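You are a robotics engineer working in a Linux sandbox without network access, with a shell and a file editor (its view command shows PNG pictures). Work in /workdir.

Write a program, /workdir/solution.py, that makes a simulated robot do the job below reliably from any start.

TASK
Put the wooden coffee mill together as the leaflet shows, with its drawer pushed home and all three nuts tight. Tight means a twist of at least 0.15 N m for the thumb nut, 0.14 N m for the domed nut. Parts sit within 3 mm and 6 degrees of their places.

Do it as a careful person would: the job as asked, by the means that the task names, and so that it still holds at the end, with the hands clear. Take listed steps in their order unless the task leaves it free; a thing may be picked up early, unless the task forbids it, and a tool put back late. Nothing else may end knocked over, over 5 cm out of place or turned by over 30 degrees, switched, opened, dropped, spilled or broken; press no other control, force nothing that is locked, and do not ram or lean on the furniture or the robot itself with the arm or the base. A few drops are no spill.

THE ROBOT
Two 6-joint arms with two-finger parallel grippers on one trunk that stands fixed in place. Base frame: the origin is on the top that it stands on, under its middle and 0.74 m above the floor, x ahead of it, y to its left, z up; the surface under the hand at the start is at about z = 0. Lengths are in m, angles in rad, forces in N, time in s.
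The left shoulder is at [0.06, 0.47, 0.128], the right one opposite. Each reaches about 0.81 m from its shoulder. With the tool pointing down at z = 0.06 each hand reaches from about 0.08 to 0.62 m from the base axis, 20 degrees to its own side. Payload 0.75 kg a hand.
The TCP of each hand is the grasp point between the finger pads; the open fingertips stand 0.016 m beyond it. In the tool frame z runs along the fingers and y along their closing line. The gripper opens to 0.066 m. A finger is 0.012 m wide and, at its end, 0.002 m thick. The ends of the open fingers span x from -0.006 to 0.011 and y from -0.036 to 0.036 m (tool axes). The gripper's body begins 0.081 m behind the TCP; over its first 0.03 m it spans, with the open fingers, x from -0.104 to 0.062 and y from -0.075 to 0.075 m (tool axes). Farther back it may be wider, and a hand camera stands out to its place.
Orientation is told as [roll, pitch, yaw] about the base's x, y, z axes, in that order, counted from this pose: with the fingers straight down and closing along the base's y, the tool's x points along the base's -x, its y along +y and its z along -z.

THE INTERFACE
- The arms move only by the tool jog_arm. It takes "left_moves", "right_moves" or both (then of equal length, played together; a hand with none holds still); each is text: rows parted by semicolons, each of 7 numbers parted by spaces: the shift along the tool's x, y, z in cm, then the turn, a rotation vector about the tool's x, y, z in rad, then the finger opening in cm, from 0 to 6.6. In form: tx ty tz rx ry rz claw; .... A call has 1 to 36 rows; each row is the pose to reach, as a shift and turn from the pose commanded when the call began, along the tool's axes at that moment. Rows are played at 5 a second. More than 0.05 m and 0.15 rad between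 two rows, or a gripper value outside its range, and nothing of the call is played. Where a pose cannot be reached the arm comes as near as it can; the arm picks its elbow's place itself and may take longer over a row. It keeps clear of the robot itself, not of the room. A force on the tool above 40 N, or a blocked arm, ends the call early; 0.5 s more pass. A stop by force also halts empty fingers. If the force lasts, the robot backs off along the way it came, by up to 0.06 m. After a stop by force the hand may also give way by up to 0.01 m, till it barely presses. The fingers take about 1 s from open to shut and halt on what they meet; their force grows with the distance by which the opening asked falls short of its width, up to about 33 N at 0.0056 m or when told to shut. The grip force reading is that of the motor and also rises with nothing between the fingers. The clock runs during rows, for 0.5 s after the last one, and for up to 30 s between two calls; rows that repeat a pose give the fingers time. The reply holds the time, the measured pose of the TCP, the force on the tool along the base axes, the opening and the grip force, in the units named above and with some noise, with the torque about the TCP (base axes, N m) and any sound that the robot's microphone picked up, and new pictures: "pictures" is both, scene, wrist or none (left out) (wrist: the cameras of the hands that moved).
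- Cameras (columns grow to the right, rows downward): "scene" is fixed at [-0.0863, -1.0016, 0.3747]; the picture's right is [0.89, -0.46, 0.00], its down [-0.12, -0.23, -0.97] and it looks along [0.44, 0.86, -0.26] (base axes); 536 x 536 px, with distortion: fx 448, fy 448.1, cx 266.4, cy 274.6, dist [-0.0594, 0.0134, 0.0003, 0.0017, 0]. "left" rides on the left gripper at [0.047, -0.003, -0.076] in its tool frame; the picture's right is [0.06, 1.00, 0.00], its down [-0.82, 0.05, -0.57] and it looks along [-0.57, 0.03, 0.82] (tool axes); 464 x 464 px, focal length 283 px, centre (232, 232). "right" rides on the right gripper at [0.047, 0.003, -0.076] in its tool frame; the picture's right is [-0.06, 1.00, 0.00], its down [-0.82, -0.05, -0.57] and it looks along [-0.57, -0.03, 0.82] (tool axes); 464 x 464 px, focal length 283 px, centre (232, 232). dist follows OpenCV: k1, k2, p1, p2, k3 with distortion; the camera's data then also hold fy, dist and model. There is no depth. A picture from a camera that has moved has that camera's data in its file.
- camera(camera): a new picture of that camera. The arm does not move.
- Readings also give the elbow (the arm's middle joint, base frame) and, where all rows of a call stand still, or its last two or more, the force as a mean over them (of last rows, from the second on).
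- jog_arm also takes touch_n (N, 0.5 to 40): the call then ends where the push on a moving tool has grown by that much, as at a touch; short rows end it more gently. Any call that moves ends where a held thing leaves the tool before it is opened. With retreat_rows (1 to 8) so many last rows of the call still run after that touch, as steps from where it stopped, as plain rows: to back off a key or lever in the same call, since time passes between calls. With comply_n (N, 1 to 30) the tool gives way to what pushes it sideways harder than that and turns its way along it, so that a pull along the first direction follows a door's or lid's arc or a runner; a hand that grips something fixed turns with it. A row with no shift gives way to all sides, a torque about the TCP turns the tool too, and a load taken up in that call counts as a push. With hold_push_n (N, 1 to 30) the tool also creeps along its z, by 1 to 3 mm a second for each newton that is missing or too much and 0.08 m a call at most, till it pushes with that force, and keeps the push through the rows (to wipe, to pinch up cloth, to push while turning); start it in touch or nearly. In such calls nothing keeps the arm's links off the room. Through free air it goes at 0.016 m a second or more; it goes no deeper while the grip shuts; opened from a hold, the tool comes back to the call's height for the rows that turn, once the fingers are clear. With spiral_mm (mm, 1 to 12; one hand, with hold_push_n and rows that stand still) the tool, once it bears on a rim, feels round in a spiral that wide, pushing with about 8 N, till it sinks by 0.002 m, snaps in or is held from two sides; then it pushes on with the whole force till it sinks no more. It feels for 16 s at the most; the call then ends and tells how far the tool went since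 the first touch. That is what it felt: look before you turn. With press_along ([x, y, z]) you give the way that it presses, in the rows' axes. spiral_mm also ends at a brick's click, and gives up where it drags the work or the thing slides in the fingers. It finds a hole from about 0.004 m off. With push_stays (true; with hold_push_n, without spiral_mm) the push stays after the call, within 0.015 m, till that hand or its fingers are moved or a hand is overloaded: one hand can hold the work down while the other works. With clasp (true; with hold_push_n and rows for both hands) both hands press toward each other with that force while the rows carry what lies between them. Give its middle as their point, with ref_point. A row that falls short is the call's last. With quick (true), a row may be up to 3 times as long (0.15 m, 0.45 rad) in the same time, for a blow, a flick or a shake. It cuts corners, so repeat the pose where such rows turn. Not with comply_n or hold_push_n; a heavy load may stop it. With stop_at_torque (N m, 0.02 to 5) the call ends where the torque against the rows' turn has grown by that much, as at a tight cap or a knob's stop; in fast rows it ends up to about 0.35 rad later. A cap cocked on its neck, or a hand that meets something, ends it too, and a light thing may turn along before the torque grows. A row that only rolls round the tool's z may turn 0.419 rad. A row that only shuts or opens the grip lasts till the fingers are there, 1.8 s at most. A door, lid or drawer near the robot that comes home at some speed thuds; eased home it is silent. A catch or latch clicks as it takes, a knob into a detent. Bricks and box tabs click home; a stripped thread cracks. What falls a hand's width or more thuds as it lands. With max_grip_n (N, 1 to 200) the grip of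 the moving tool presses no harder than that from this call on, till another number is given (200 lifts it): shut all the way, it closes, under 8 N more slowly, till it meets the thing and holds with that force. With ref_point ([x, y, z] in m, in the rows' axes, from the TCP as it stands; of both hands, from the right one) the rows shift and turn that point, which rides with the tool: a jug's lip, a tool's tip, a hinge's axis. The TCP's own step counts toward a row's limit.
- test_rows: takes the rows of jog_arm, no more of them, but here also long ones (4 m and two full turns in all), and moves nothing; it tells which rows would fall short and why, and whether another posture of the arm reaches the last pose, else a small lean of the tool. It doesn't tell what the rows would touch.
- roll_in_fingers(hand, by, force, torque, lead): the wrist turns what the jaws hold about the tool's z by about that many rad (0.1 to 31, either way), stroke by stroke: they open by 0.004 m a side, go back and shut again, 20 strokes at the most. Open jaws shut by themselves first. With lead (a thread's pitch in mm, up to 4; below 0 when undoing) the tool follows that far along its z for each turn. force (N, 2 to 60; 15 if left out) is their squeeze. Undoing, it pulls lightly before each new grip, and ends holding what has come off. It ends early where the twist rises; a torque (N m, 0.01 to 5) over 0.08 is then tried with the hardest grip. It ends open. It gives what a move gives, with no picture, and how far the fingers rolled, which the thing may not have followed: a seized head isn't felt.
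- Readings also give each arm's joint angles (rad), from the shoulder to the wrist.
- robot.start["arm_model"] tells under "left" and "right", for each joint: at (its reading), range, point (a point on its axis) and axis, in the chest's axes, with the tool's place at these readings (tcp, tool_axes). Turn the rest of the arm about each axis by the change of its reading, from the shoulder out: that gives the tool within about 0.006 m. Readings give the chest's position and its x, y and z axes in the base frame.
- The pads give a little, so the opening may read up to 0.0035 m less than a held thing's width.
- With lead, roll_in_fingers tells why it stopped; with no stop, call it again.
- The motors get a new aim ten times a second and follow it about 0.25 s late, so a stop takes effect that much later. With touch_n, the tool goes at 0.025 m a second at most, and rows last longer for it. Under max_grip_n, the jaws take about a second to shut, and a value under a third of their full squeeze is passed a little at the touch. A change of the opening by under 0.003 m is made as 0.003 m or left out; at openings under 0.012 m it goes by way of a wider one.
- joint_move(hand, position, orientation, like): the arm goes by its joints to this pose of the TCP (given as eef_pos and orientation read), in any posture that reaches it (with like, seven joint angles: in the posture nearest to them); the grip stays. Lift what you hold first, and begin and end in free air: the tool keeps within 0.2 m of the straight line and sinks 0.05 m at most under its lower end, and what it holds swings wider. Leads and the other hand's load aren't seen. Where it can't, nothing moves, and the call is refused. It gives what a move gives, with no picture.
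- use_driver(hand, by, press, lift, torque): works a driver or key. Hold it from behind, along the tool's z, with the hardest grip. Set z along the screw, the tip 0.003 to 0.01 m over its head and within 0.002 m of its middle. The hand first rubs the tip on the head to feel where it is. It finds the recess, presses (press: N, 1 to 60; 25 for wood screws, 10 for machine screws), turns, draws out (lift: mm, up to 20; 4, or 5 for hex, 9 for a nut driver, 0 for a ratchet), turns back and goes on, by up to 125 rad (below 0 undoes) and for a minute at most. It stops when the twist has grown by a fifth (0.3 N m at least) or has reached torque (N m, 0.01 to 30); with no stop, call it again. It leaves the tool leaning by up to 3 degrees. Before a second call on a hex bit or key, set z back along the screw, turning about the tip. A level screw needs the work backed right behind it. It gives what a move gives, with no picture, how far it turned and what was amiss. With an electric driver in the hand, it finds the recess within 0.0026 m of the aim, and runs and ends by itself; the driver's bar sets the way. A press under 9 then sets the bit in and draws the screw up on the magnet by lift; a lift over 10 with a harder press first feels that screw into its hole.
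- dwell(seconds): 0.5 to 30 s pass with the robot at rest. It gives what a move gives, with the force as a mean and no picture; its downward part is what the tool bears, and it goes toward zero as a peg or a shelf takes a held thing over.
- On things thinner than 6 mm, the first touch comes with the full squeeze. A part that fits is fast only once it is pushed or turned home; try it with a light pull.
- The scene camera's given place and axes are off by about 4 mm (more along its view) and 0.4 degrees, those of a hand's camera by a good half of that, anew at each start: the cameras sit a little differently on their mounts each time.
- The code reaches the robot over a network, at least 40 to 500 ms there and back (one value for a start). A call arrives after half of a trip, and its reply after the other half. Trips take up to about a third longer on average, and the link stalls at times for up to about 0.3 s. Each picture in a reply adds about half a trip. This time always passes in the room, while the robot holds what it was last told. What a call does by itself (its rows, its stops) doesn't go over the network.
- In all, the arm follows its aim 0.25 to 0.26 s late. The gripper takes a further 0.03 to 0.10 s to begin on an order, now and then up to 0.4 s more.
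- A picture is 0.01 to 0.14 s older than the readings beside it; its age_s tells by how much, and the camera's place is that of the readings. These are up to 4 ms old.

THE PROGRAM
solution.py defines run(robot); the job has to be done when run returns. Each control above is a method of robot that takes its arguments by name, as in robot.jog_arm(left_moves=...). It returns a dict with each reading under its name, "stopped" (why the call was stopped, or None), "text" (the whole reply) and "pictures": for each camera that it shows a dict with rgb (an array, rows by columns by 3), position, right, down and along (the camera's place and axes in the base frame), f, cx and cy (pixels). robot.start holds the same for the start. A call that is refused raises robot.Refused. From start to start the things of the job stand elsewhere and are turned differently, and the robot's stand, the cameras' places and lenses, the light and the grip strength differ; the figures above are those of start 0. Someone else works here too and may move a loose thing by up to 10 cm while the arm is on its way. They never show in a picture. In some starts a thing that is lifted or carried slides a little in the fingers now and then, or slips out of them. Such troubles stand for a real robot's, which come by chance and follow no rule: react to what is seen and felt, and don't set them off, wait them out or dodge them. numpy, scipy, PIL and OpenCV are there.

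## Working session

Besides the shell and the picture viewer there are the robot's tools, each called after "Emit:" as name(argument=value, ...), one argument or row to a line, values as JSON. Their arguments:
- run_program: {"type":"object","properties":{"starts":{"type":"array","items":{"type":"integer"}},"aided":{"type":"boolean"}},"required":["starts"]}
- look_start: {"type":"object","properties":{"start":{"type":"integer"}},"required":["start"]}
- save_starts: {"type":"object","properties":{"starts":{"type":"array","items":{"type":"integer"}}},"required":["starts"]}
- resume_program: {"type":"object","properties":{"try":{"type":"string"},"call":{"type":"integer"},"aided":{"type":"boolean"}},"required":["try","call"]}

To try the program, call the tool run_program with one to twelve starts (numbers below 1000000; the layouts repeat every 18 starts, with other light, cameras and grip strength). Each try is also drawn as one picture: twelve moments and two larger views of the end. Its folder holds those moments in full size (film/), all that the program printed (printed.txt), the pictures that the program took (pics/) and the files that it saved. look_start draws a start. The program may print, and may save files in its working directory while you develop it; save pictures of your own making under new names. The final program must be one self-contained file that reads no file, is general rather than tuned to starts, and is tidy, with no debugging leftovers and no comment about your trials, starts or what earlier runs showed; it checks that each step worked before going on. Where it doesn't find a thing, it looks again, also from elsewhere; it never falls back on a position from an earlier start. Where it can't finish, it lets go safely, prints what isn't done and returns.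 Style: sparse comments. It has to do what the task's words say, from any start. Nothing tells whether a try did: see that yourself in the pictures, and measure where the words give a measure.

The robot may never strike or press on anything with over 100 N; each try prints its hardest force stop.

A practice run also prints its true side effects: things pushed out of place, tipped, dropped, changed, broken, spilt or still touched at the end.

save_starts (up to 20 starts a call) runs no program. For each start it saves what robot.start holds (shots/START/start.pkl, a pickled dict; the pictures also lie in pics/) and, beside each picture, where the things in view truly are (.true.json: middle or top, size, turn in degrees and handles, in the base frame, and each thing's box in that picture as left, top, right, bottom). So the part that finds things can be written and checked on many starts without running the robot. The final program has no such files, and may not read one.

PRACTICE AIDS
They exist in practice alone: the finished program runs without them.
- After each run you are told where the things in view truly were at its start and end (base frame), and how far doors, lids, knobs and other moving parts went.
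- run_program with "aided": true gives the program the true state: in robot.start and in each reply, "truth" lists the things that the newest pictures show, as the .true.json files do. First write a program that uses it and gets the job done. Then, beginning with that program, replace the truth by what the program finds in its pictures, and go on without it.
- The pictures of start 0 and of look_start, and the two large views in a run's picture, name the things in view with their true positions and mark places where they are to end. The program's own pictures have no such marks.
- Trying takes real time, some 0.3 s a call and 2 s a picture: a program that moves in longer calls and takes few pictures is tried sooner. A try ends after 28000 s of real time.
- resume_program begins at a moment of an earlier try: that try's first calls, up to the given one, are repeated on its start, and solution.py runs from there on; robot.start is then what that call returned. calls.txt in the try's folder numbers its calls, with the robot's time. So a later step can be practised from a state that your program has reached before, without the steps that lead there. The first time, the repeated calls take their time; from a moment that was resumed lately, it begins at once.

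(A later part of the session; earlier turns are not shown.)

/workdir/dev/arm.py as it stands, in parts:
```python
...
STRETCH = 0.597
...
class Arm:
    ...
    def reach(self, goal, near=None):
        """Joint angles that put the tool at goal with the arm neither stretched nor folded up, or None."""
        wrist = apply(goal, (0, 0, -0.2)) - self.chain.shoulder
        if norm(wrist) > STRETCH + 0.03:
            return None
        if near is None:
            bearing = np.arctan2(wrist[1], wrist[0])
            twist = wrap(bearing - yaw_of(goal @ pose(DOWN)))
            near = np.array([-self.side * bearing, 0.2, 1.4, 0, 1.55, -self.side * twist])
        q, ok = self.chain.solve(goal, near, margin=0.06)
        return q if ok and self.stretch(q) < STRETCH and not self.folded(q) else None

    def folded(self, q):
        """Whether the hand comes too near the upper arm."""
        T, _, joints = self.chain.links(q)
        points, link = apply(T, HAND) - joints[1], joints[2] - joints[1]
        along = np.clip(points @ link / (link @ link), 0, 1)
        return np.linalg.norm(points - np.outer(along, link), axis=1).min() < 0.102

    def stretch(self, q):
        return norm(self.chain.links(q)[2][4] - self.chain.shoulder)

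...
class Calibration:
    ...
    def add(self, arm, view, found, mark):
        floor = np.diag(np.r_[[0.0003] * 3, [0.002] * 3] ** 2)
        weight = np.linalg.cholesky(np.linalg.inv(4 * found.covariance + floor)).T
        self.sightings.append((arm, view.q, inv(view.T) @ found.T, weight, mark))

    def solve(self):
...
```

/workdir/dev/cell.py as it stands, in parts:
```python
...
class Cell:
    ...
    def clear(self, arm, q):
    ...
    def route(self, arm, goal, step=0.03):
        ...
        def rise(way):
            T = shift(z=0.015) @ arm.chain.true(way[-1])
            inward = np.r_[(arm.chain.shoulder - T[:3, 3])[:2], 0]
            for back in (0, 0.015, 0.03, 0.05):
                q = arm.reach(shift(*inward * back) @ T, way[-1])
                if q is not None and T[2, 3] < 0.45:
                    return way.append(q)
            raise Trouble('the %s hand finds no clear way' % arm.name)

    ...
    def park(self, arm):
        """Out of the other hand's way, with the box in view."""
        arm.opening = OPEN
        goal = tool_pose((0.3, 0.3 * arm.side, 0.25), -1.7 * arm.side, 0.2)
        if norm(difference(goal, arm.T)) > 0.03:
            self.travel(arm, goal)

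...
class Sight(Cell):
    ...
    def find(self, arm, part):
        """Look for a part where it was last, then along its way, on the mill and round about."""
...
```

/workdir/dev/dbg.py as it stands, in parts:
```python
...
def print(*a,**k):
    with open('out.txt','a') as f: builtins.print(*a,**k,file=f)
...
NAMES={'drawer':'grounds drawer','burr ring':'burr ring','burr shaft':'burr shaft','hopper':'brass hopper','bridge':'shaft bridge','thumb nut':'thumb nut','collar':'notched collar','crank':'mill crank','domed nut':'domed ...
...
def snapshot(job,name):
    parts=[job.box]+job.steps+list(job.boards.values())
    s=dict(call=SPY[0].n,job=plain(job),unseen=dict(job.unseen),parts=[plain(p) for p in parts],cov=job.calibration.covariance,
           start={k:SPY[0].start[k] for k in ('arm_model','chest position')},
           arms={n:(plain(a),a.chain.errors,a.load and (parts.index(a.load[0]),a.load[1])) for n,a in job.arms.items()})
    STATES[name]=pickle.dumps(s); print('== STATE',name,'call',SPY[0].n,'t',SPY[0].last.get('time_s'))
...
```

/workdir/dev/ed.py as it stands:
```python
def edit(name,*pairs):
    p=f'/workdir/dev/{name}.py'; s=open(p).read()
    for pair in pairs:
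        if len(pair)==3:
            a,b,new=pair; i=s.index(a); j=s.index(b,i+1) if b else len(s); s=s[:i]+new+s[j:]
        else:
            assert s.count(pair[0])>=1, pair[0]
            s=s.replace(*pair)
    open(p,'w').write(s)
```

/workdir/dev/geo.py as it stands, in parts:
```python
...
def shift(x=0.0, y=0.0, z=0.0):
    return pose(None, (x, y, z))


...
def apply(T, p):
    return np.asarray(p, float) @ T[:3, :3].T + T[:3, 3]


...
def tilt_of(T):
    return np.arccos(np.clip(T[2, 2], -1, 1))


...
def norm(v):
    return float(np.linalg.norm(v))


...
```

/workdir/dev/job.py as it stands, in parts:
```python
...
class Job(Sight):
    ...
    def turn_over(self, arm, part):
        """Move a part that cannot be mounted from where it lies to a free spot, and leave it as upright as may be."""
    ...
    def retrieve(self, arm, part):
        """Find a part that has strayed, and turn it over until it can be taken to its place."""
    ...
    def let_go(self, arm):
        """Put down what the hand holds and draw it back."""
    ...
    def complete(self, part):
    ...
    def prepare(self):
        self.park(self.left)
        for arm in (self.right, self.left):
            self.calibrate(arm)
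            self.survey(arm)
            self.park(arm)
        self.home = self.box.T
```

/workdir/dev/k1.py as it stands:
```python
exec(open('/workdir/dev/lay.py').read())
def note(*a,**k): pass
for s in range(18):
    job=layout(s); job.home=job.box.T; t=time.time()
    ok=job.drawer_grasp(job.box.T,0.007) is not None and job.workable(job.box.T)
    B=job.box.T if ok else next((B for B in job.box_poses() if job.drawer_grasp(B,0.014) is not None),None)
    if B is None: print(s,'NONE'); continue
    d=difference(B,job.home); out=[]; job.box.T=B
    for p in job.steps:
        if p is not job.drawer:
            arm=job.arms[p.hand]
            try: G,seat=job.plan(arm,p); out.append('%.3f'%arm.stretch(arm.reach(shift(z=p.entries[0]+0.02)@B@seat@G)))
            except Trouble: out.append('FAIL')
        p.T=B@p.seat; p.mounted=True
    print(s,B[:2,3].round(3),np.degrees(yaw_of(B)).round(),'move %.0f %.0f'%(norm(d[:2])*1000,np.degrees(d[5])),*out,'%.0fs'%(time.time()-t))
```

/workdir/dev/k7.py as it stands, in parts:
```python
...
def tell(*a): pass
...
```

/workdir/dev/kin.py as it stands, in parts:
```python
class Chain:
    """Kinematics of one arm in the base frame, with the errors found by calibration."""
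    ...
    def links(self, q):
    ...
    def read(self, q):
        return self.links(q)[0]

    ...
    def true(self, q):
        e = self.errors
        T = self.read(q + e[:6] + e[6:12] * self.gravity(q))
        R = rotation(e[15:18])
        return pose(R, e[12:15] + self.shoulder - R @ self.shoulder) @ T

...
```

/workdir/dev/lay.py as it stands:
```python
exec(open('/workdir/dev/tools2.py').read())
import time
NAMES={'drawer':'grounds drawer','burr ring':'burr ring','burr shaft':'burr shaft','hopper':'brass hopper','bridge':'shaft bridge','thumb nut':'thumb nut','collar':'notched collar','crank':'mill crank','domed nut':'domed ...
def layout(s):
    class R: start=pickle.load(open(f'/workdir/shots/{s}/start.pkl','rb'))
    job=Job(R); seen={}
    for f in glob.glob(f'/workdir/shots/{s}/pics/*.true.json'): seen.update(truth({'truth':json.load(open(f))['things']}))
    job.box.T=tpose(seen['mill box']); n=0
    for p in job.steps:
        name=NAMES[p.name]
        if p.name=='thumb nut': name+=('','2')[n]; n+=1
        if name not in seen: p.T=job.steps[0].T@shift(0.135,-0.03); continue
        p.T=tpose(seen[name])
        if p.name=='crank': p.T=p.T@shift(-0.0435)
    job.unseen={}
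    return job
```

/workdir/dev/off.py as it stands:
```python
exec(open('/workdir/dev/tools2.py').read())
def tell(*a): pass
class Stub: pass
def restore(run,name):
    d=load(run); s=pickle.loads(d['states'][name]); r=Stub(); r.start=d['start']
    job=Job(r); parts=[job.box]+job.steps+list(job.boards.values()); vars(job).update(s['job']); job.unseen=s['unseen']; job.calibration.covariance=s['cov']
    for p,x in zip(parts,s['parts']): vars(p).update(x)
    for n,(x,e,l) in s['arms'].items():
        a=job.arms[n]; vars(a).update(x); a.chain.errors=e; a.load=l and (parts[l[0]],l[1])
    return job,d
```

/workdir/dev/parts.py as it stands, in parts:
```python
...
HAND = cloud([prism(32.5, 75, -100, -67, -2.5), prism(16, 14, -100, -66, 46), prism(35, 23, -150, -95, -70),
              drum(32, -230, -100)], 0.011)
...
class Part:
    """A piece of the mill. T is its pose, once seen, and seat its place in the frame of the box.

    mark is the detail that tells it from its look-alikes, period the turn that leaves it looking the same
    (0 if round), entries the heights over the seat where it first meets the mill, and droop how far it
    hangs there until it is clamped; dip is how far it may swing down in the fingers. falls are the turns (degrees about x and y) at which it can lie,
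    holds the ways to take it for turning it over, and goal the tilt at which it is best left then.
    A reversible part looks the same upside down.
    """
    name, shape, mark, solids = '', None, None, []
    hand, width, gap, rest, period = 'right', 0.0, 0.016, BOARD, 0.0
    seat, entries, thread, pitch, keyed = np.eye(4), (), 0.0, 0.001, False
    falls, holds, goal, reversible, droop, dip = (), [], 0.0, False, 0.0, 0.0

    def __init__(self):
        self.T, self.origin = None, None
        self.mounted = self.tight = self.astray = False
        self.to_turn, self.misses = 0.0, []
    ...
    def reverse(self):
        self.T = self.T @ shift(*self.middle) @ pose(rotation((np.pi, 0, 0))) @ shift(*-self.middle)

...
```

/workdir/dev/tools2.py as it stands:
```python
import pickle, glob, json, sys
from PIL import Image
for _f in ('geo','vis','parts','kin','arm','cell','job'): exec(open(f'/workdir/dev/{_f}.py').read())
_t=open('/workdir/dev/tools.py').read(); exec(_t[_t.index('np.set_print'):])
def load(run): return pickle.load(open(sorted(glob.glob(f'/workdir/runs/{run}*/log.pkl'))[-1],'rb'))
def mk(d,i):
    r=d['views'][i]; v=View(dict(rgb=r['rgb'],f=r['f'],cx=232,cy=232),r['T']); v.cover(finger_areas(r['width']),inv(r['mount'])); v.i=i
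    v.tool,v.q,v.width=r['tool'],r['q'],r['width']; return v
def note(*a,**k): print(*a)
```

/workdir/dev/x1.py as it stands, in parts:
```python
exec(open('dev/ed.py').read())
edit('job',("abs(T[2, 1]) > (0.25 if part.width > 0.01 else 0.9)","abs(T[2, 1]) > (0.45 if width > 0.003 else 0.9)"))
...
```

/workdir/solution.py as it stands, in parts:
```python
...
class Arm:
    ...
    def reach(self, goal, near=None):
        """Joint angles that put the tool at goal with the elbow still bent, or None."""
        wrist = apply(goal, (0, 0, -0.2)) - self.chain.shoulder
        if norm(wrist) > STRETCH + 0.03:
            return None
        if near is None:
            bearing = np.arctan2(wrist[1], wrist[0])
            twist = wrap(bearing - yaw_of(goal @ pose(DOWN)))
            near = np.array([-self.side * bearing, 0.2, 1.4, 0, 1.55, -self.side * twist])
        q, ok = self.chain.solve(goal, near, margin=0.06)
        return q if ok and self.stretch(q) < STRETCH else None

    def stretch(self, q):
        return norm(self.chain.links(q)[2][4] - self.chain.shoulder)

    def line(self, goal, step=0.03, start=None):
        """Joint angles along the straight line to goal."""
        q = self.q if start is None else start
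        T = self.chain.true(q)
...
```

```bash
cd /workdir; export OMP_NUM_THREADS=1; python3 - <<'E'
exec(open('dev/ed.py').read())
edit('parts',
("""    mark is the detail that tells""","""    name, shape, mark, solids = '', None""",
'''    mark is the detail that tells it from its look-alikes, period the turn that leaves it looking the same
    (0 if round), entries the heights over the seat where it first meets the mill, droop how far it hangs
    there until it is clamped, and dip how far it may swing down in the fingers. falls are the turns
    (degrees about x and y) at which it can lie, holds the ways to take it for turning it over, and goal
    the tilt at which it is best left then. A reversible part looks the same upside down.
    """
'''))
E
nproc; (python3 dev/k1.py > /tmp/k1.txt &  python3 dev/k7.py 1 8 1 > /tmp/k7a.txt & python3 dev/k7.py 1 8 3 5 > /tmp/k7b.txt & wait); cat /tmp/k1.txt /tmp/k7a.txt /tmp/k7b.txt
```

```text
1
0 [ 0.245 -0.07 ] -116.0 move 29 -10 0.583 0.572 0.572 0.527 0.557 0.471 0.530 0.530 0.528 12s
1 [ 0.243 -0.042] -122.0 move 17 -20 0.558 0.549 0.576 0.548 0.578 0.493 0.551 0.550 0.549 9s
2 [ 0.265 -0.057] -93.0 move 84 0 0.578 0.567 0.573 0.545 0.572 0.492 0.547 0.547 0.545 12s
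3 [ 0.231 -0.046] -128.0 move 2 -10 0.558 0.548 0.572 0.541 0.570 0.487 0.544 0.544 0.542 7s
4 [ 0.253 -0.04 ] -83.0 move 26 0 0.559 0.549 0.571 0.553 0.578 0.504 0.555 0.555 0.554 9s
5 [ 0.257 -0.07 ] -92.0 move 24 0 0.551 0.576 0.569 0.532 0.558 0.480 0.534 0.534 0.532 13s
6 [ 0.282 -0.065] -75.0 move 35 -20 0.555 0.580 0.572 0.545 0.565 0.502 0.548 0.547 0.546 17s
7 [ 0.204 -0.028] -129.0 move 20 -10 0.569 0.561 0.566 0.548 0.576 0.495 0.550 0.550 0.548 5s
8 [ 0.28  -0.062] -74.0 move 49 0 0.552 0.576 0.570 0.546 0.566 0.504 0.549 0.548 0.547 12s
9 [ 0.252 -0.053] -85.0 move 35 -20 0.570 0.562 0.570 0.543 0.568 0.493 0.545 0.545 0.543 14s
10 [ 0.249 -0.078] -121.0 move 29 0 0.568 0.580 0.575 0.523 0.552 0.467 0.525 0.525 0.523 14s
11 [ 0.271 -0.033] -71.0 move 0 0 0.560 0.550 0.573 0.565 0.585 0.522 0.567 0.567 0.566 10s
12 [ 0.253 -0.046] -92.0 move 26 -20 0.564 0.555 0.569 0.549 0.576 0.496 0.551 0.551 0.549 13s
13 [ 0.269 -0.073] -73.0 move 29 -10 0.557 0.581 0.572 0.534 0.552 0.491 0.536 0.536 0.535 19s
14 [ 0.257 -0.069] -92.0 move 29 0 0.550 0.575 0.568 0.532 0.559 0.480 0.535 0.535 0.533 16s
15 [ 0.254 -0.053] -110.0 move 17 0 0.571 0.560 0.573 0.544 0.574 0.488 0.546 0.546 0.544 8s
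16 [ 0.257 -0.06 ] -116.0 move 24 0 0.577 0.567 0.576 0.540 0.570 0.483 0.542 0.542 0.540 10s
17 [ 0.243 -0.08 ] -101.0 move 12 -10 0.557 0.579 0.568 0.519 0.547 0.464 0.521 0.521 0.520 15s
burr ring (0, 0) {'ok': 8} 4s
burr ring (0, 70.5) {'>0ok': 3, 'ok': 5} 3s
burr ring (0, 125) {'>45ok': 1, '>40ok': 1, '>55>0ok': 2, '>50>0ok': 1, '>35ok': 3} 8s
burr ring (0, 180) {'>74>0ok': 2, '>80ok': 1, '>70>35ok': 2, '>80>35ok': 3} 14s
hopper (0, 0) {'ok': 8} 7s
hopper (0, 66.4) {'ok': 5, '>35ok': 3} 11s
hopper (0, 180) {'>70ok': 8} 11s
thumb nut (0, 0) {'ok': 5, '>0ok': 3} 4s
thumb nut (0, 90) {'>10ok': 2, '>45ok': 1, '>25ok': 3, '>70>10ok': 1, '>65>0ok': 1} 5s
```

```bash
cd /workdir; export OMP_NUM_THREADS=1; cat > dev/m9.py <<'E'
def upset(job,part,goal):
    arm=job.arms[part.hand]; job.park(job.left if arm is job.right else job.right); part.goal=goal; part.astray=True
    try:
        for _ in range(3):
            job.turn_over(arm,part); job.find(arm,part); tell(NAMES[part.name],'mill box')
            if abs(tilt_of(part.T)-goal)<0.6: break
    except Trouble as e: print('upset failed',e); job.let_go(arm)
    del part.goal; part.T=part.T; print('UPSET done')
    job.retrieve(arm,part)
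def main(job,robot):
    if job.box.T is None: job.prepare(); snapshot(job,'cal')
    for k,part in enumerate(job.steps):
        if k<getattr(job,'done',0): continue
        try:
            if k==6:
                part.reverse(); part.astray=True; job.park(job.left); job.retrieve(job.right,part)
            if k==3: upset(job,part,np.pi)
            if k in (7,9): upset(job,part,np.pi/2)
        except Trouble as e: print('SCENARIO',e); part.T=None
        try: job.complete(part)
        except Trouble as e: print('FAILED',e)
        job.done=k+1
        snapshot(job,'done%d'%k)
    for arm in job.arms.values(): job.park(arm)
    tell('')
E
./b m9
```

```text
ok 2144 lines
```

Emit:
run_program(
  starts=[128,133,135],
  aided=true,
)

```text
start 128: the program ran to its end; ended at 2040 s after 743 calls; force stops 0; side effects: none; picture: runs/045_start128/film.png
truly, at the start (base frame, m): mill box middle [0.267, 0.027, 0.077], turned -93.0 degrees; grounds drawer middle [0.275, 0.358, 0.031], turned -97.0 degrees; burr ring middle [0.392, 0.359, 0.027], turned -97.0 degrees; burr shaft middle [0.365, 0.261, 0.075], turned -97.0 degrees; brass hopper middle [0.23, 0.228, 0.027], turned -97.0 degrees; shaft bridge middle [0.417, -0.299, 0.026], turned -87.0 degrees; notched collar middle [0.302, -0.395, 0.015], turned -87.0 degrees; mill crank middle [0.339, -0.296, 0.04], turned -87.0 degrees; domed nut middle [0.239, -0.348, 0.02], turned -87.0 degrees; thumb nut middle [0.243, -0.228, 0.016], turned -87.0 degrees; thumb nut middle [0.246, -0.288, 0.016], turned -87.0 degrees; mill fittings board middle [0.327, -0.304, 0.011], turned -87.0 degrees; mill parts board middle [0.308, 0.288, 0.012], turned -97.0 degrees; box mill leaflet middle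 [0.617, -0.387, 0.133], turned -88.0 degrees
truly, at the end (base frame, m): mill box middle [0.267, -0.061, 0.077], turned -93.0 degrees; grounds drawer middle [0.247, -0.061, 0.031], turned -93.0 degrees; burr ring middle [0.268, -0.061, 0.092], turned -145.0 degrees; burr shaft middle [0.268, -0.061, 0.117], turned -96.0 degrees; brass hopper middle [0.269, -0.061, 0.116], turned -17.0 degrees; shaft bridge middle [0.268, -0.061, 0.138], turned -93.0 degrees; notched collar middle [0.302, -0.395, 0.015], turned -87.0 degrees; mill crank middle [0.339, -0.296, 0.04], turned -87.0 degrees; domed nut middle [0.239, -0.348, 0.02], turned -87.0 degrees; thumb nut middle [0.27, -0.011, 0.147], turned -64.0 degrees; thumb nut middle [0.264, -0.267, 0.021], turned 109.0 degrees; mill fittings board middle [0.327, -0.303, 0.011], turned -87.0 degrees; mill parts board middle [0.308, 0.288, 0.012], turned -97.0 degrees; box mill leaflet middle [0.617, -0.387, 0.133], turned -88.0 degrees

start 133: the program ran to its end; ended at 1092 s after 481 calls; force stops 0; side effects: none; picture: runs/045_start133/film.png
truly, at the start (base frame, m): mill box middle [0.22, -0.016, 0.077], turned -119.0 degrees; grounds drawer middle [0.287, 0.319, 0.031], turned -97.0 degrees; burr ring middle [0.404, 0.319, 0.027], turned -97.0 degrees; burr shaft middle [0.377, 0.222, 0.075], turned -97.0 degrees; brass hopper middle [0.242, 0.188, 0.027], turned -97.0 degrees; shaft bridge middle [0.416, -0.29, 0.026], turned -93.0 degrees; notched collar middle [0.291, -0.373, 0.015], turned -93.0 degrees; mill crank middle [0.338, -0.279, 0.04], turned -93.0 degrees; domed nut middle [0.234, -0.32, 0.02], turned -93.0 degrees; thumb nut middle [0.251, -0.201, 0.016], turned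 -93.0 degrees; thumb nut middle [0.247, -0.261, 0.016], turned -93.0 degrees; mill fittings board middle [0.326, -0.285, 0.011], turned -93.0 degrees; mill parts board middle [0.32, 0.249, 0.012], turned -97.0 degrees; box mill leaflet middle [0.627, -0.386, 0.133], turned -91.0 degrees
truly, at the end (base frame, m): mill box middle [0.224, -0.042, 0.077], turned -130.0 degrees; grounds drawer middle [0.209, -0.028, 0.031], turned -130.0 degrees; burr ring middle [0.225, -0.043, 0.092], turned -152.0 degrees; burr shaft middle [0.224, -0.042, 0.117], turned -134.0 degrees; brass hopper middle [0.226, -0.043, 0.116], turned 140.0 degrees; shaft bridge middle [0.225, -0.043, 0.138], turned -130.0 degrees; notched collar middle [0.291, -0.373, 0.015], turned -93.0 degrees; mill crank middle [0.338, -0.279, 0.04], turned -93.0 degrees; domed nut middle [0.234, -0.32, 0.02], turned -93.0 degrees; thumb nut middle [0.269, -0.218, 0.021], turned -48.0 degrees; thumb nut middle [0.256, -0.004, 0.147], turned -92.0 degrees; mill fittings board middle [0.326, -0.285, 0.011], turned -93.0 degrees; mill parts board middle [0.32, 0.249, 0.012], turned -97.0 degrees; box mill leaflet middle [0.627, -0.386, 0.133], turned -91.0 degrees

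start 135: the program ran to its end; ended at 2872 s after 1206 calls; force stops 0; side effects: none; picture: runs/045_start135/film.png
truly, at the start (base frame, m): mill box middle [0.226, -0.077, 0.077], turned -65.0 degrees; grounds drawer middle [0.28, 0.3, 0.031], turned -94.0 degrees; burr ring middle [0.397, 0.307, 0.027], turned -94.0 degrees; burr shaft middle [0.375, 0.208, 0.075], turned -94.0 degrees; brass hopper middle [0.241, 0.168, 0.027], turned -94.0 degrees; shaft bridge middle [0.417, -0.332, 0.026], turned -82.0 degrees; notched collar middle [0.311, -0.438, 0.015], turned -82.0 degrees; mill crank middle [0.339, -0.337, 0.04], turned -82.0 degrees; domed nut middle [0.244, -0.397, 0.02], turned -82.0 degrees; thumb nut middle [0.237, -0.277, 0.016], turned -82.0 degrees; thumb nut middle [0.246, -0.336, 0.016], turned -82.0 degrees; mill fittings board middle [0.328, -0.345, 0.011], turned -82.0 degrees; mill parts board middle [0.316, 0.232, 0.012], turned -94.0 degrees; box mill leaflet middle [0.62, -0.388, 0.133], turned -87.0 degrees
truly, at the end (base frame, m): mill box middle [0.267, -0.06, 0.077], turned -68.0 degrees; grounds drawer middle [0.248, -0.067, 0.031], turned -68.0 degrees; burr ring middle [0.269, -0.06, 0.092], turned -133.0 degrees; burr shaft middle [0.269, -0.061, 0.117], turned -166.0 degrees; brass hopper middle [0.269, -0.06, 0.116], turned 158.0 degrees; shaft bridge middle [0.269, -0.06, 0.138], turned -68.0 degrees; notched collar middle [0.269, -0.061, 0.154], turned -166.0 degrees; mill crank middle [0.286, -0.101, 0.178], turned -66.0 degrees; domed nut middle [0.269, -0.061, 0.178], turned -179.0 degrees; thumb nut middle [0.249, -0.014, 0.147], turned -109.0 degrees; thumb nut middle [0.287, -0.106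, 0.147], turned -138.0 degrees; mill fittings board middle [0.328, -0.345, 0.011], turned -82.0 degrees; mill parts board middle [0.316, 0.233, 0.012], turned -94.0 degrees; box mill leaflet middle [0.62, -0.388, 0.133], turned -87.0 degrees
```

```bash
cd /workdir; ./o 045_start128 | grep -v "settled\|closed\|load \|cal \|survey" | cut -c1-200 | tail -75
```

```text
 TRUTH mill box [0.265, -0.057] -91/0; mill crank [238 78 40] 4/0; thumb nut [-50 1 147] 37/0; thumb nut2 [231 -15 16] 4/0
 [402] jog_arm NOTE stopped in row 3 (right hand): the torque grew by the amount asked
[402] stroke 0.1 True 0.0204 -0.14 2.5 q6 0.09 -57.0
[411] stroke 0.22 False 0.0207 0.19 -1.2 q6 0.51 -62.0
 [419] jog_arm NOTE stopped in row 10 (right hand): the torque grew by the amount asked
[419] stroke 0.22 True 0.0207 -0.07 1.6 q6 0.62 -63.0
[423] seated thumb nut 0.78 151 [ 0.2 -0.5 -0. 7.1 6.9 0. ]
 TRUTH mill box [0.266, -0.058] -92/0; thumb nut [-50 2 147] 29/0; thumb nut2 [231 -12 16] 5/0
[429] inspect thumb nut 3 0.71/0.69 281.0 tilt 0 [ 255. -285. 16.]
 TRUTH mill box [0.266, -0.058] -92/0; thumb nut [-50 2 147] 29/0; thumb nut2 [231 -12 16] 5/0
[429] turn over thumb nut cost 2.40 width 0.022 tilts [180. 85.] leans [40. 55.] [ 0.2653 -0.2635 0.0208]
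[454] inspect thumb nut 3 0.66/0.66 220.0 tilt 90 [ 268. -253. 21.]
 TRUTH mill box [0.266, -0.058] -92/0; thumb nut [-50 2 147] 29/0; thumb nut2 [197 0 21] 23/90
[454] turn over thumb nut cost 0.78 width 0.022 tilts [90. 25.] leans [40. 25.] [ 0.2919 -0.3021 0.0144]
[478] inspect thumb nut 3 0.69/0.68 283.0 tilt 0 [ 293. -302. 16.]
 TRUTH mill box [0.266, -0.058] -92/0; thumb nut [-50 2 147] 29/0; thumb nut2 [245 27 16] 40/180
[478] plan thumb nut cost 0.72 yaw [30. 73.] lean 0.0
[478] plan thumb nut cost 0.72 yaw [30. 73.] lean 0.0
[491] plan thumb nut cost 0.12 yaw [30. 88.] lean 0.0
[499] sunk to 2.2 [-0.3 0.3 -1.5 4. 3.9]
[556] run down, left -22.6
 TRUTH mill box [0.267, -0.06] -93/0; mill crank [232 84 40] 6/0; thumb nut [-50 0 147] 30/0; thumb nut2 [ 49 2 147] 246/180
[563] stroke 0.1 False 0.0207 0.04 -0.1 q6 0.52 -63.0 124.0
[592] run down, left -45.3
 TRUTH mill box [0.267, -0.06] -93/0; mill crank [232 84 40] 6/0; thumb nut [-50 0 147] 30/0; thumb nut2 [ 50 1 147] -7/180
[598] stroke 0.1 False 0.0204 0.03 0.5 q6 0.51 -63.0 -127.0
[627] run down, left -68.1
 TRUTH mill box [0.267, -0.06] -93/0; mill crank [232 84 40] 6/0; thumb nut [-50 0 147] 30/0; thumb nut2 [ 50 1 147] 102/180
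[633] stroke 0.1 False 0.0207 0.06 -1.4 q6 0.51 -63.0 -21.0
[664] run down, left -90.8
 TRUTH mill box [0.267, -0.06] -93/0; mill crank [232 84 40] 6/0; thumb nut [-50 0 147] 30/0; thumb nut2 [ 50 1 147] 209/180
[671] stroke 0.1 False 0.0207 -0.03 0.0 q6 0.53 -63.0 87.0
Trouble with the thumb nut: the thumb nut does not come tight.
 TRUTH mill box [0.267, -0.061] -93/0; thumb nut [-50 0 147] 29/0; thumb nut2 [241 30 16] 180/180
[693] find box 0.74 357 [-0.7 -0.6 -0.3 3.4]
[699] inspect thumb nut 3 0.71/0.71 280.0 tilt 0 [ 293. -301. 16.]
 TRUTH mill box [0.267, -0.061] -93/0; thumb nut [-50 0 147] 29/0; thumb nut2 [241 30 16] 180/180
[699] turn over thumb nut cost 2.40 width 0.022 tilts [180. 85.] leans [40. 55.] [ 0.2653 -0.2635 0.0208]
Trouble with the thumb nut: the right hand finds no clear way.
 TRUTH mill box [0.267, -0.061] -93/0; thumb nut [-50 0 147] 29/0; thumb nut2 [206 8 21] 202/90
Trouble with the thumb nut: the right hand finds no clear way.
 TRUTH mill box [0.267, -0.061] -93/0; thumb nut [-50 0 147] 29/0; thumb nut2 [206 8 21] 202/90
Trouble with the thumb nut: the right hand finds no clear way.
 TRUTH mill box [0.267, -0.061] -93/0; thumb nut [-50 0 147] 29/0; thumb nut2 [206 8 21] 202/90
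Trouble with the thumb nut: the right hand finds no clear way.
 TRUTH mill box [0.267, -0.061] -93/0; thumb nut [-50 0 147] 29/0; thumb nut2 [206 8 21] 202/90
Trouble with the thumb nut: the right hand finds no clear way.
 TRUTH mill box [0.267, -0.061] -93/0; thumb nut [-50 0 147] 29/0; thumb nut2 [206 8 21] 202/90
FAILED the thumb nut is not done
[730] turn over collar cost 1.10 width 0.035 tilts [ 0. 60.] leans [ 0. 60.] [ 0.2971 -0.3019 0.0259]
upset failed the right hand finds no clear way
UPSET done
SCENARIO the right hand finds no clear way
Trouble with the collar: the right hand finds no clear way.
 TRUTH mill box [0.267, -0.061] -93/0; notched collar [332 52 15] 6/0
Trouble with the collar: the right hand finds no clear way.
 TRUTH mill box [0.267, -0.061] -93/0; notched collar [332 52 15] 6/0
Trouble with the collar: the right hand finds no clear way.
 TRUTH mill box [0.267, -0.061] -93/0; notched collar [332 52 15] 6/0
Trouble with the collar: the right hand finds no clear way.
 TRUTH mill box [0.267, -0.061] -93/0; notched collar [332 52 15] 6/0
Trouble with the collar: the right hand finds no clear way.
 TRUTH mill box [0.267, -0.061] -93/0; notched collar [332 52 15] 6/0
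Trouble with the collar: the right hand finds no clear way.
 TRUTH mill box [0.267, -0.061] -93/0; notched collar [332 52 15] 6/0
FAILED the collar is not done
Traceback (most recent call last):
ValueError: matmul: Input operand 1 does not have enough dimensions (has 0, gufunc core with signature (n?,k),(k,m?)->(n?,m?) requires 1)
```

```bash
cd /workdir; ./o 045_start133 | grep -v "settled\|closed\|load \|cal \|survey" | cut -c1-200 | tail -32; ./q 045_start135
```

```text
 TRUTH mill box [0.224, -0.042] -130/0; thumb nut [106 148 21] 82/90; thumb nut2 [-50 0 147] 38/0
Trouble with the thumb nut: the right hand finds no clear way.
 TRUTH mill box [0.224, -0.042] -130/0; thumb nut [106 148 21] 82/90; thumb nut2 [-50 0 147] 38/0
Trouble with the thumb nut: the right hand finds no clear way.
 TRUTH mill box [0.224, -0.042] -130/0; thumb nut [106 148 21] 82/90; thumb nut2 [-50 0 147] 38/0
FAILED the thumb nut is not done
[468] turn over collar cost 1.10 width 0.035 tilts [ 0. 60.] leans [ 0. 60.] [ 0.3023 -0.2833 0.0259]
upset failed the right hand finds no clear way
UPSET done
SCENARIO the right hand finds no clear way
Trouble with the collar: the right hand finds no clear way.
 TRUTH mill box [0.224, -0.042] -130/0; notched collar [210 264 15] 37/0
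Trouble with the collar: the right hand finds no clear way.
 TRUTH mill box [0.224, -0.042] -130/0; notched collar [210 264 15] 37/0
Trouble with the collar: the right hand finds no clear way.
 TRUTH mill box [0.224, -0.042] -130/0; notched collar [210 264 15] 37/0
Trouble with the collar: the right hand finds no clear way.
 TRUTH mill box [0.224, -0.042] -130/0; notched collar [210 264 15] 37/0
Trouble with the collar: the right hand finds no clear way.
 TRUTH mill box [0.224, -0.042] -130/0; notched collar [210 264 15] 37/0
Trouble with the collar: the right hand finds no clear way.
 TRUTH mill box [0.224, -0.042] -130/0; notched collar [210 264 15] 37/0
FAILED the collar is not done
Traceback (most recent call last):
ValueError: matmul: Input operand 1 does not have enough dimensions (has 0, gufunc core with signature (n?,k),(k,m?)->(n?,m?) requires 1)

## 045_start135
   off off in out43.3 out0.5 |109 ring s-0.3 |142 shaft s-0.5
[178] turn over hopper cost 2.30 width 0.002 tilts [ 0. 85.] leans [32. 55.] [0.333 0.2593 0.0456]
[207] inspect hopper 3 0.64/0.65 1249.0 tilt 0 [317. 237. 26.]
   brass hopper [-246 157 27] 94/0
[207] turn over hopper cost 2.30 width 0.002 tilts [ 0. 85.] leans [32. 55.] [0.333 0.2593 0.0456]
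[236] inspect hopper 3 0.64/0.65 1260.0 tilt 0 [318. 238. 26.]
   brass hopper [-247 158 27] 194/0
[236] turn over hopper cost 2.30 width 0.002 tilts [ 0. 85.] leans [32. 55.] [0.333 0.2593 0.0456]
[265] inspect hopper 3 0.65/0.66 1322.0 tilt 0 [321. 245. 26.]
   brass hopper [-252 164 27] -71/0
UPSET done
[271] inspect hopper 3 0.68/0.68 1410.0 tilt 0 [321. 245. 26.]
   brass hopper [-252 164 27] -71/0
   |271 hopper |271 hopper s-1.0 |301 bridge s-0.1 |337 thumb s4.7 rd-0.9 .1! .22!
[432] inspect thumb nut 3 0.60/0.60 283.0 tilt 0 [ 248. -336. 16.]
   thumb nut [-50 0 147] -42/0; thumb nut2 [ 249 -132 16] -16/0
[432] turn over thumb nut cost 2.40 width 0.022 tilts [180. 85.] leans [40. 55.] [ 0.2786 -0.3227 0.0208]
   refind0.54 slid
[461] inspect thumb nut 3 0.63/0.65 227.0 tilt 90 [ 285. -325. 21.]
   thumb nut [-50 0 147] -42/0; thumb nut2 [255 -94 21] -30/90
[461] turn over thumb nut cost 0.86 width 0.022 tilts [90. 30.] leans [20. 40.] [ 0.2847 -0.3436 0.0152]
[488] inspect thumb nut 3 0.61/0.60 283.0 tilt 0 [ 284. -344. 16.]
   thumb nut [-50 0 147] -42/0; thumb nut2 [ 271 -103 16] 35/180
   |488 thumb |488 thumb |503 thumb s2.5 rd-17.3 .1 rd-40.1 .1 rd-62.9 .1 rd-85.6 .1
Trouble with the thumb nut: the thumb nut does not come tight.
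   thumb nut [-50 0 147] -42/0; thumb nut2 [ 271 -103 16] 144/180
[717] inspect thumb nut 3 0.62/0.61 280.0 tilt 0 [ 284. -344. 16.]
   thumb nut [-50 0 147] -42/0; thumb nut2 [ 271 -103 16] 144/180
[717] turn over thumb nut cost 2.40 width 0.022 tilts [180. 85.] leans [40. 55.] [ 0.2786 -0.3227 0.0208]
   slid
[745] inspect thumb nut 3 0.63/0.67 237.0 tilt 92 [ 286. -323. 21.]
   thumb nut [-50 0 147] -42/0; thumb nut2 [252 -93 21] 150/90
[745] turn over thumb nut cost 0.89 width 0.022 tilts [88. 25.] leans [28. 35.] [ 0.2852 -0.3435 0.0147]
   refind0.45
[773] inspect thumb nut 3 0.61/0.60 283.0 tilt 0 [ 285. -343. 16.]
   thumb nut [-50 0 147] -42/0; thumb nut2 [ 270 -103 16] 224/0
   |773 thumb |773 thumb s5.2 rd-0.0 .1! .22!
[857] turn over collar cost 1.10 width 0.035 tilts [ 0. 60.] leans [ 0. 60.] [ 0.2908 -0.3454 0.0259]
[884] inspect collar 3 0.66/0.65 450.0 tilt 0 [ 298. -351. 15.]
   notched collar [279 -88 15] -58/0
[884] turn over collar cost 1.10 width 0.035 tilts [ 0. 60.] leans [ 0. 60.] [ 0.2908 -0.3454 0.0259]
[913] inspect collar 3 0.66/0.66 448.0 tilt 0 [ 298. -349. 15.]
   notched collar [278 -88 15] 245/0
[913] turn over collar cost 1.10 width 0.035 tilts [ 0. 60.] leans [ 0. 60.] [ 0.2908 -0.3454 0.0259]
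[941] inspect collar 3 0.44/0.66 459.0 tilt 1 [ 298. -349. 15.]
   notched collar [278 -88 15] 199/0
UPSET done
[947] inspect collar 3 0.38/0.65 456.0 tilt 0 [ 298. -349. 15.]
   notched collar [278 -88 15] 199/0
   |947 collar |949 collar s-1.5 |983 crank s0.2
[1015] turn over domed nut cost 0.93 width 0.022 tilts [ 0. 90.] leans [40. 50.] [ 0.2905 -0.3307 0.021 ]
   refind0.46 refind0.50
[1042] inspect domed nut 3 0.54/0.57 219.0 tilt 90 [ 287. -322. 21.]
   domed nut [249 -87 21] -74/90
UPSET done
[1048] inspect domed nut 3 0.56/0.57 220.0 tilt 90 [ 287. -322. 21.]
   domed nut [249 -87 21] -74/90
[1048] turn over domed nut cost 0.84 width 0.022 tilts [90. 0.] leans [50. 40.] [ 0.2877 -0.3431 0.0101]
   load0.53 settle2
[1077] inspect domed nut 3 0.54/0.56 289.0 tilt 0 [ 291. -340. 20.]
   domed nut [266 -91 20] -10/0
   |1077 domed |1080 domed refind0.43 refind0.52 s3.4 rd-5.0 .1! .22 .22 .21! crank-169 crank0
   grip 33.4 END box [0.267, -0.06] -68/0; drawer [ -1 -20 31] 0/0; ring [ 1 2 92] -65/0; shaft [ 2 1 117] -98/1; hopper [ 1 2 116] 226/0; ridge [ 1 2 138] 0/0; collar [ 2 1 154] -98/1; crank [ 45 2 178] 2/1; domed nut [ 2 1 178] -111/1; thumb nut [-49 1 147] -41/0; thumb nut2 [ 50 1 147] -70/0; fittings board [287 -50 11] -14/0; parts board [-253 155 12] -26/0; box leaflet [436 204 133] -19/0
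```

```bash
cd /workdir; export OMP_NUM_THREADS=1; cat > dev/y3.py <<'E'
exec(open('/workdir/dev/off.py').read())
for run in ('045_start128','045_start133'):
    job,d=restore(run,'done6'); a=job.right
    def m(q):
        T, _, joints = a.chain.links(q)
        points, link = apply(T, HAND) - joints[1], joints[2] - joints[1]
        along = np.clip(points @ link / (link @ link), 0, 1)
        dd=np.linalg.norm(points - np.outer(along, link), axis=1); k=dd.argmin()
        return round(dd[k],3), HAND[k].round(3), along[k].round(2)
    print(a.q.round(2),a.T[:3,3],m(a.q),job.clear(a,a.q))
    q=a.q
    for k in range(5):
        q,ok=a.chain.solve(shift(z=0.015)@a.chain.true(q),q,margin=0.06); print(ok,q.round(2),m(q),job.clear(a,q))
print(a.chain.lo,a.chain.hi)
job,d=restore('044_start128','cal'); a=job.left; print(m(np.array(d['log'][169][2]['left_joint angles'])[Chain.USED]))
E
python3 dev/y3.py
```

```text
[ 1.49 -0.01  2.88 -1.89  0.99  2.84] [ 0.2376 -0.2714  0.0428] (np.float64(0.091), array([ 0.   , -0.032, -0.23 ]), np.float64(0.14)) False
True [ 1.48 -0.11  2.87 -1.82  0.96  2.71] (np.float64(0.094), array([ 0.   , -0.032, -0.23 ]), np.float64(0.16)) False
True [ 1.48 -0.21  2.86 -1.74  0.94  2.57] (np.float64(0.099), array([ 0.01, -0.03, -0.23]), np.float64(0.15)) True
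True [ 1.48 -0.29  2.84 -1.66  0.93  2.44] (np.float64(0.104), array([ 0.01, -0.03, -0.23]), np.float64(0.17)) True
True [ 1.48 -0.37  2.82 -1.58  0.93  2.31] (np.float64(0.111), array([ 0.01, -0.03, -0.23]), np.float64(0.19)) True
True [ 1.48 -0.44  2.79 -1.5   0.94  2.19] (np.float64(0.118), array([ 0.01, -0.03, -0.23]), np.float64(0.21)) True
[ 1.02 -0.07  2.89 -2.77  0.76  2.95] [ 0.2509 -0.2415  0.0409] (np.float64(0.089), array([ 0.027, -0.018, -0.23 ]), np.float64(0.07)) False
True [ 1.03 -0.17  2.88 -2.7   0.66  2.88] (np.float64(0.09), array([ 0.027, -0.018, -0.23 ]), np.float64(0.09)) False
True [ 1.03 -0.27  2.86 -2.62  0.56  2.77] (np.float64(0.094), array([ 0.03, -0.01, -0.23]), np.float64(0.1)) True
True [ 1.03 -0.36  2.84 -2.49  0.47  2.64] (np.float64(0.098), array([ 0.03, -0.01, -0.23]), np.float64(0.12)) True
True [ 1.03 -0.43  2.82 -2.31  0.4   2.45] (np.float64(0.105), array([ 0.03, -0.01, -0.23]), np.float64(0.15)) True
True [ 1.03 -0.5   2.79 -2.06  0.34  2.18] (np.float64(0.112), array([ 0.03, -0.01, -0.23]), np.float64(0.17)) True
[-3.0543 -1.8151  0.0349 -3.0543 -1.8326 -3.0543] [3.0543 1.2217 3.1067 3.0543 2.1991 3.0543]
(np.float64(0.093), array([ 0.062, -0.014, -0.066]), np.float64(0.0))
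```

```bash
cd /workdir; export OMP_NUM_THREADS=1; cat > dev/y1.py <<'E'
exec(open('/workdir/dev/off.py').read())
job,d=restore('044_start128','cal')
def metrics(a,q):
    T=a.chain.read(q); P=apply(T,HAND); s=a.chain.shoulder; D=P-s
    D[:,2]=np.maximum(D[:,2],0); r=np.linalg.norm(D,axis=1); k=r.argmin()
    return r[k],*HAND[k],q[2]
rows=[]
for f in sorted(glob.glob('/workdir/runs/04[2-5]*/log.pkl'))+sorted(glob.glob('/workdir/runs/03[5-9]*/log.pkl')):
    L=pickle.load(open(f,'rb'))['log']
    for i,(c,k,r) in enumerate(L):
        if c=='jog_arm':
            n='left' if 'left_moves' in k else 'right'
            q=np.array(r[n+'_joint angles'])[Chain.USED]
            if q[2]>2.3 or 'robot' in r['text']: rows.append((*metrics(job.arms[n],q),'robot' in r['text'],f.split('/')[-2],i,n))
rows.sort()
seen=set()
for r in rows[:120]:
    key=(r[6],round(r[0],2),r[5])
    if key not in seen: print(np.round(r[:5],3),r[5:])
    seen.add(key)
E
python3 dev/y1.py
```

```text
[ 0.091  0.03  -0.01  -0.23   2.89 ] (False, '045_start133', 470, 'right')
[ 0.092  0.062 -0.014 -0.066  2.635] (False, '044_start128', 181, 'left')
[ 0.092  0.062 -0.014 -0.066  2.634] (True, '044_start128', 180, 'left')
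[ 0.099  0.01  -0.03  -0.23   2.876] (False, '045_start128', 740, 'right')
[ 0.1    0.062 -0.005 -0.066  2.587] (False, '039_start37', 879, 'right')
[ 0.106  0.062  0.005 -0.066  2.546] (False, '043_start110', 541, 'right')
[ 0.107  0.01  -0.03  -0.23   2.852] (False, '045_start128', 447, 'right')
[ 0.108  0.03  -0.075 -0.067  2.513] (False, '039_start37', 883, 'right')
[ 0.11   0.062  0.005 -0.066  2.519] (False, '044_start128', 174, 'left')
[ 0.113  0.03  -0.01  -0.23   2.817] (False, '045_start133', 454, 'right')
[ 0.115  0.018 -0.027 -0.23   2.82 ] (False, '045_start128', 712, 'right')
[ 0.115  0.03   0.075 -0.067  2.471] (False, '043_start110', 543, 'right')
[ 0.118  0.03  -0.01  -0.23   2.798] (False, '045_start133', 448, 'right')
[ 0.119  0.062  0.014 -0.066  2.524] (False, '045_start135', 426, 'right')
[ 0.122  0.03  -0.075 -0.067  2.442] (False, '044_start128', 165, 'left')
[ 0.124  0.062 -0.005 -0.066  2.538] (False, '043_start113', 390, 'right')
[ 0.124  0.062 -0.014 -0.066  2.552] (False, '043_start116', 513, 'right')
[ 0.126  0.03  -0.075 -0.1    2.754] (False, '045_start135', 454, 'right')
[ 0.126  0.062 -0.014 -0.066  2.576] (False, '043_start116', 508, 'right')
[ 0.128  0.03   0.075 -0.067  2.471] (False, '043_start113', 392, 'right')
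[ 0.129  0.062 -0.005 -0.066  2.478] (False, '039_start37', 608, 'right')
[ 0.131  0.062 -0.005 -0.066  2.47 ] (False, '043_start114', 492, 'right')
[ 0.132  0.062 -0.005 -0.066  2.538] (False, '044_start131', 561, 'right')
[ 0.132  0.03   0.075 -0.067  2.409] (False, '044_start128', 167, 'left')
[ 0.133  0.062  0.005 -0.066  2.496] (False, '043_start110', 555, 'right')
[ 0.133  0.062 -0.014 -0.066  2.541] (False, '042_start107', 602, 'right')
[ 0.133  0.062 -0.014 -0.066  2.517] (False, '042_start105', 480, 'right')
[ 0.134  0.062 -0.014 -0.066  2.536] (False, '044_start125', 490, 'right')
```

```bash
cd /workdir; export OMP_NUM_THREADS=1; python3 - <<'E'
exec(open('dev/ed.py').read())
edit('arm',
("""        return q if ok and self.stretch(q) < STRETCH and not self.folded(q) else None
""","""    def stretch(self, q):""","""        return q if ok and self.stretch(q) < STRETCH else None

    def cramped(self, goal):
        \"\"\"Whether the hand at goal comes too near the arm's own foot.\"\"\"
        points = apply(goal, HAND) - self.chain.shoulder
        return np.linalg.norm(np.maximum(points, (-1, -1, 0)), axis=1).min() < 0.1

"""),
("""        if norm(wrist) > STRETCH + 0.03:""","""        if norm(wrist) > STRETCH + 0.03 or self.cramped(goal):"""))
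edit('cell',("for back in (0, 0.015, 0.03, 0.05):","for back in (0, 0.015, 0.03, 0.05, -0.05, -0.1):"))
E
sed -n '/def reach/,/def line/p' dev/arm.py
```

```text
    def reach(self, goal, near=None):
        """Joint angles that put the tool at goal with the arm neither stretched nor folded up, or None."""
        wrist = apply(goal, (0, 0, -0.2)) - self.chain.shoulder
        if norm(wrist) > STRETCH + 0.03 or self.cramped(goal):
            return None
        if near is None:
            bearing = np.arctan2(wrist[1], wrist[0])
            twist = wrap(bearing - yaw_of(goal @ pose(DOWN)))
            near = np.array([-self.side * bearing, 0.2, 1.4, 0, 1.55, -self.side * twist])
        q, ok = self.chain.solve(goal, near, margin=0.06)
        return q if ok and self.stretch(q) < STRETCH else None

    def cramped(self, goal):
        """Whether the hand at goal comes too near the arm's own foot."""
        points = apply(goal, HAND) - self.chain.shoulder
        return np.linalg.norm(np.maximum(points, (-1, -1, 0)), axis=1).min() < 0.1

    def stretch(self, q):
        return norm(self.chain.links(q)[2][4] - self.chain.shoulder)

    def line(self, goal, step=0.03, start=None):
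```

```bash
cd /workdir; ./b m7
```

```text
ok 2139 lines
```

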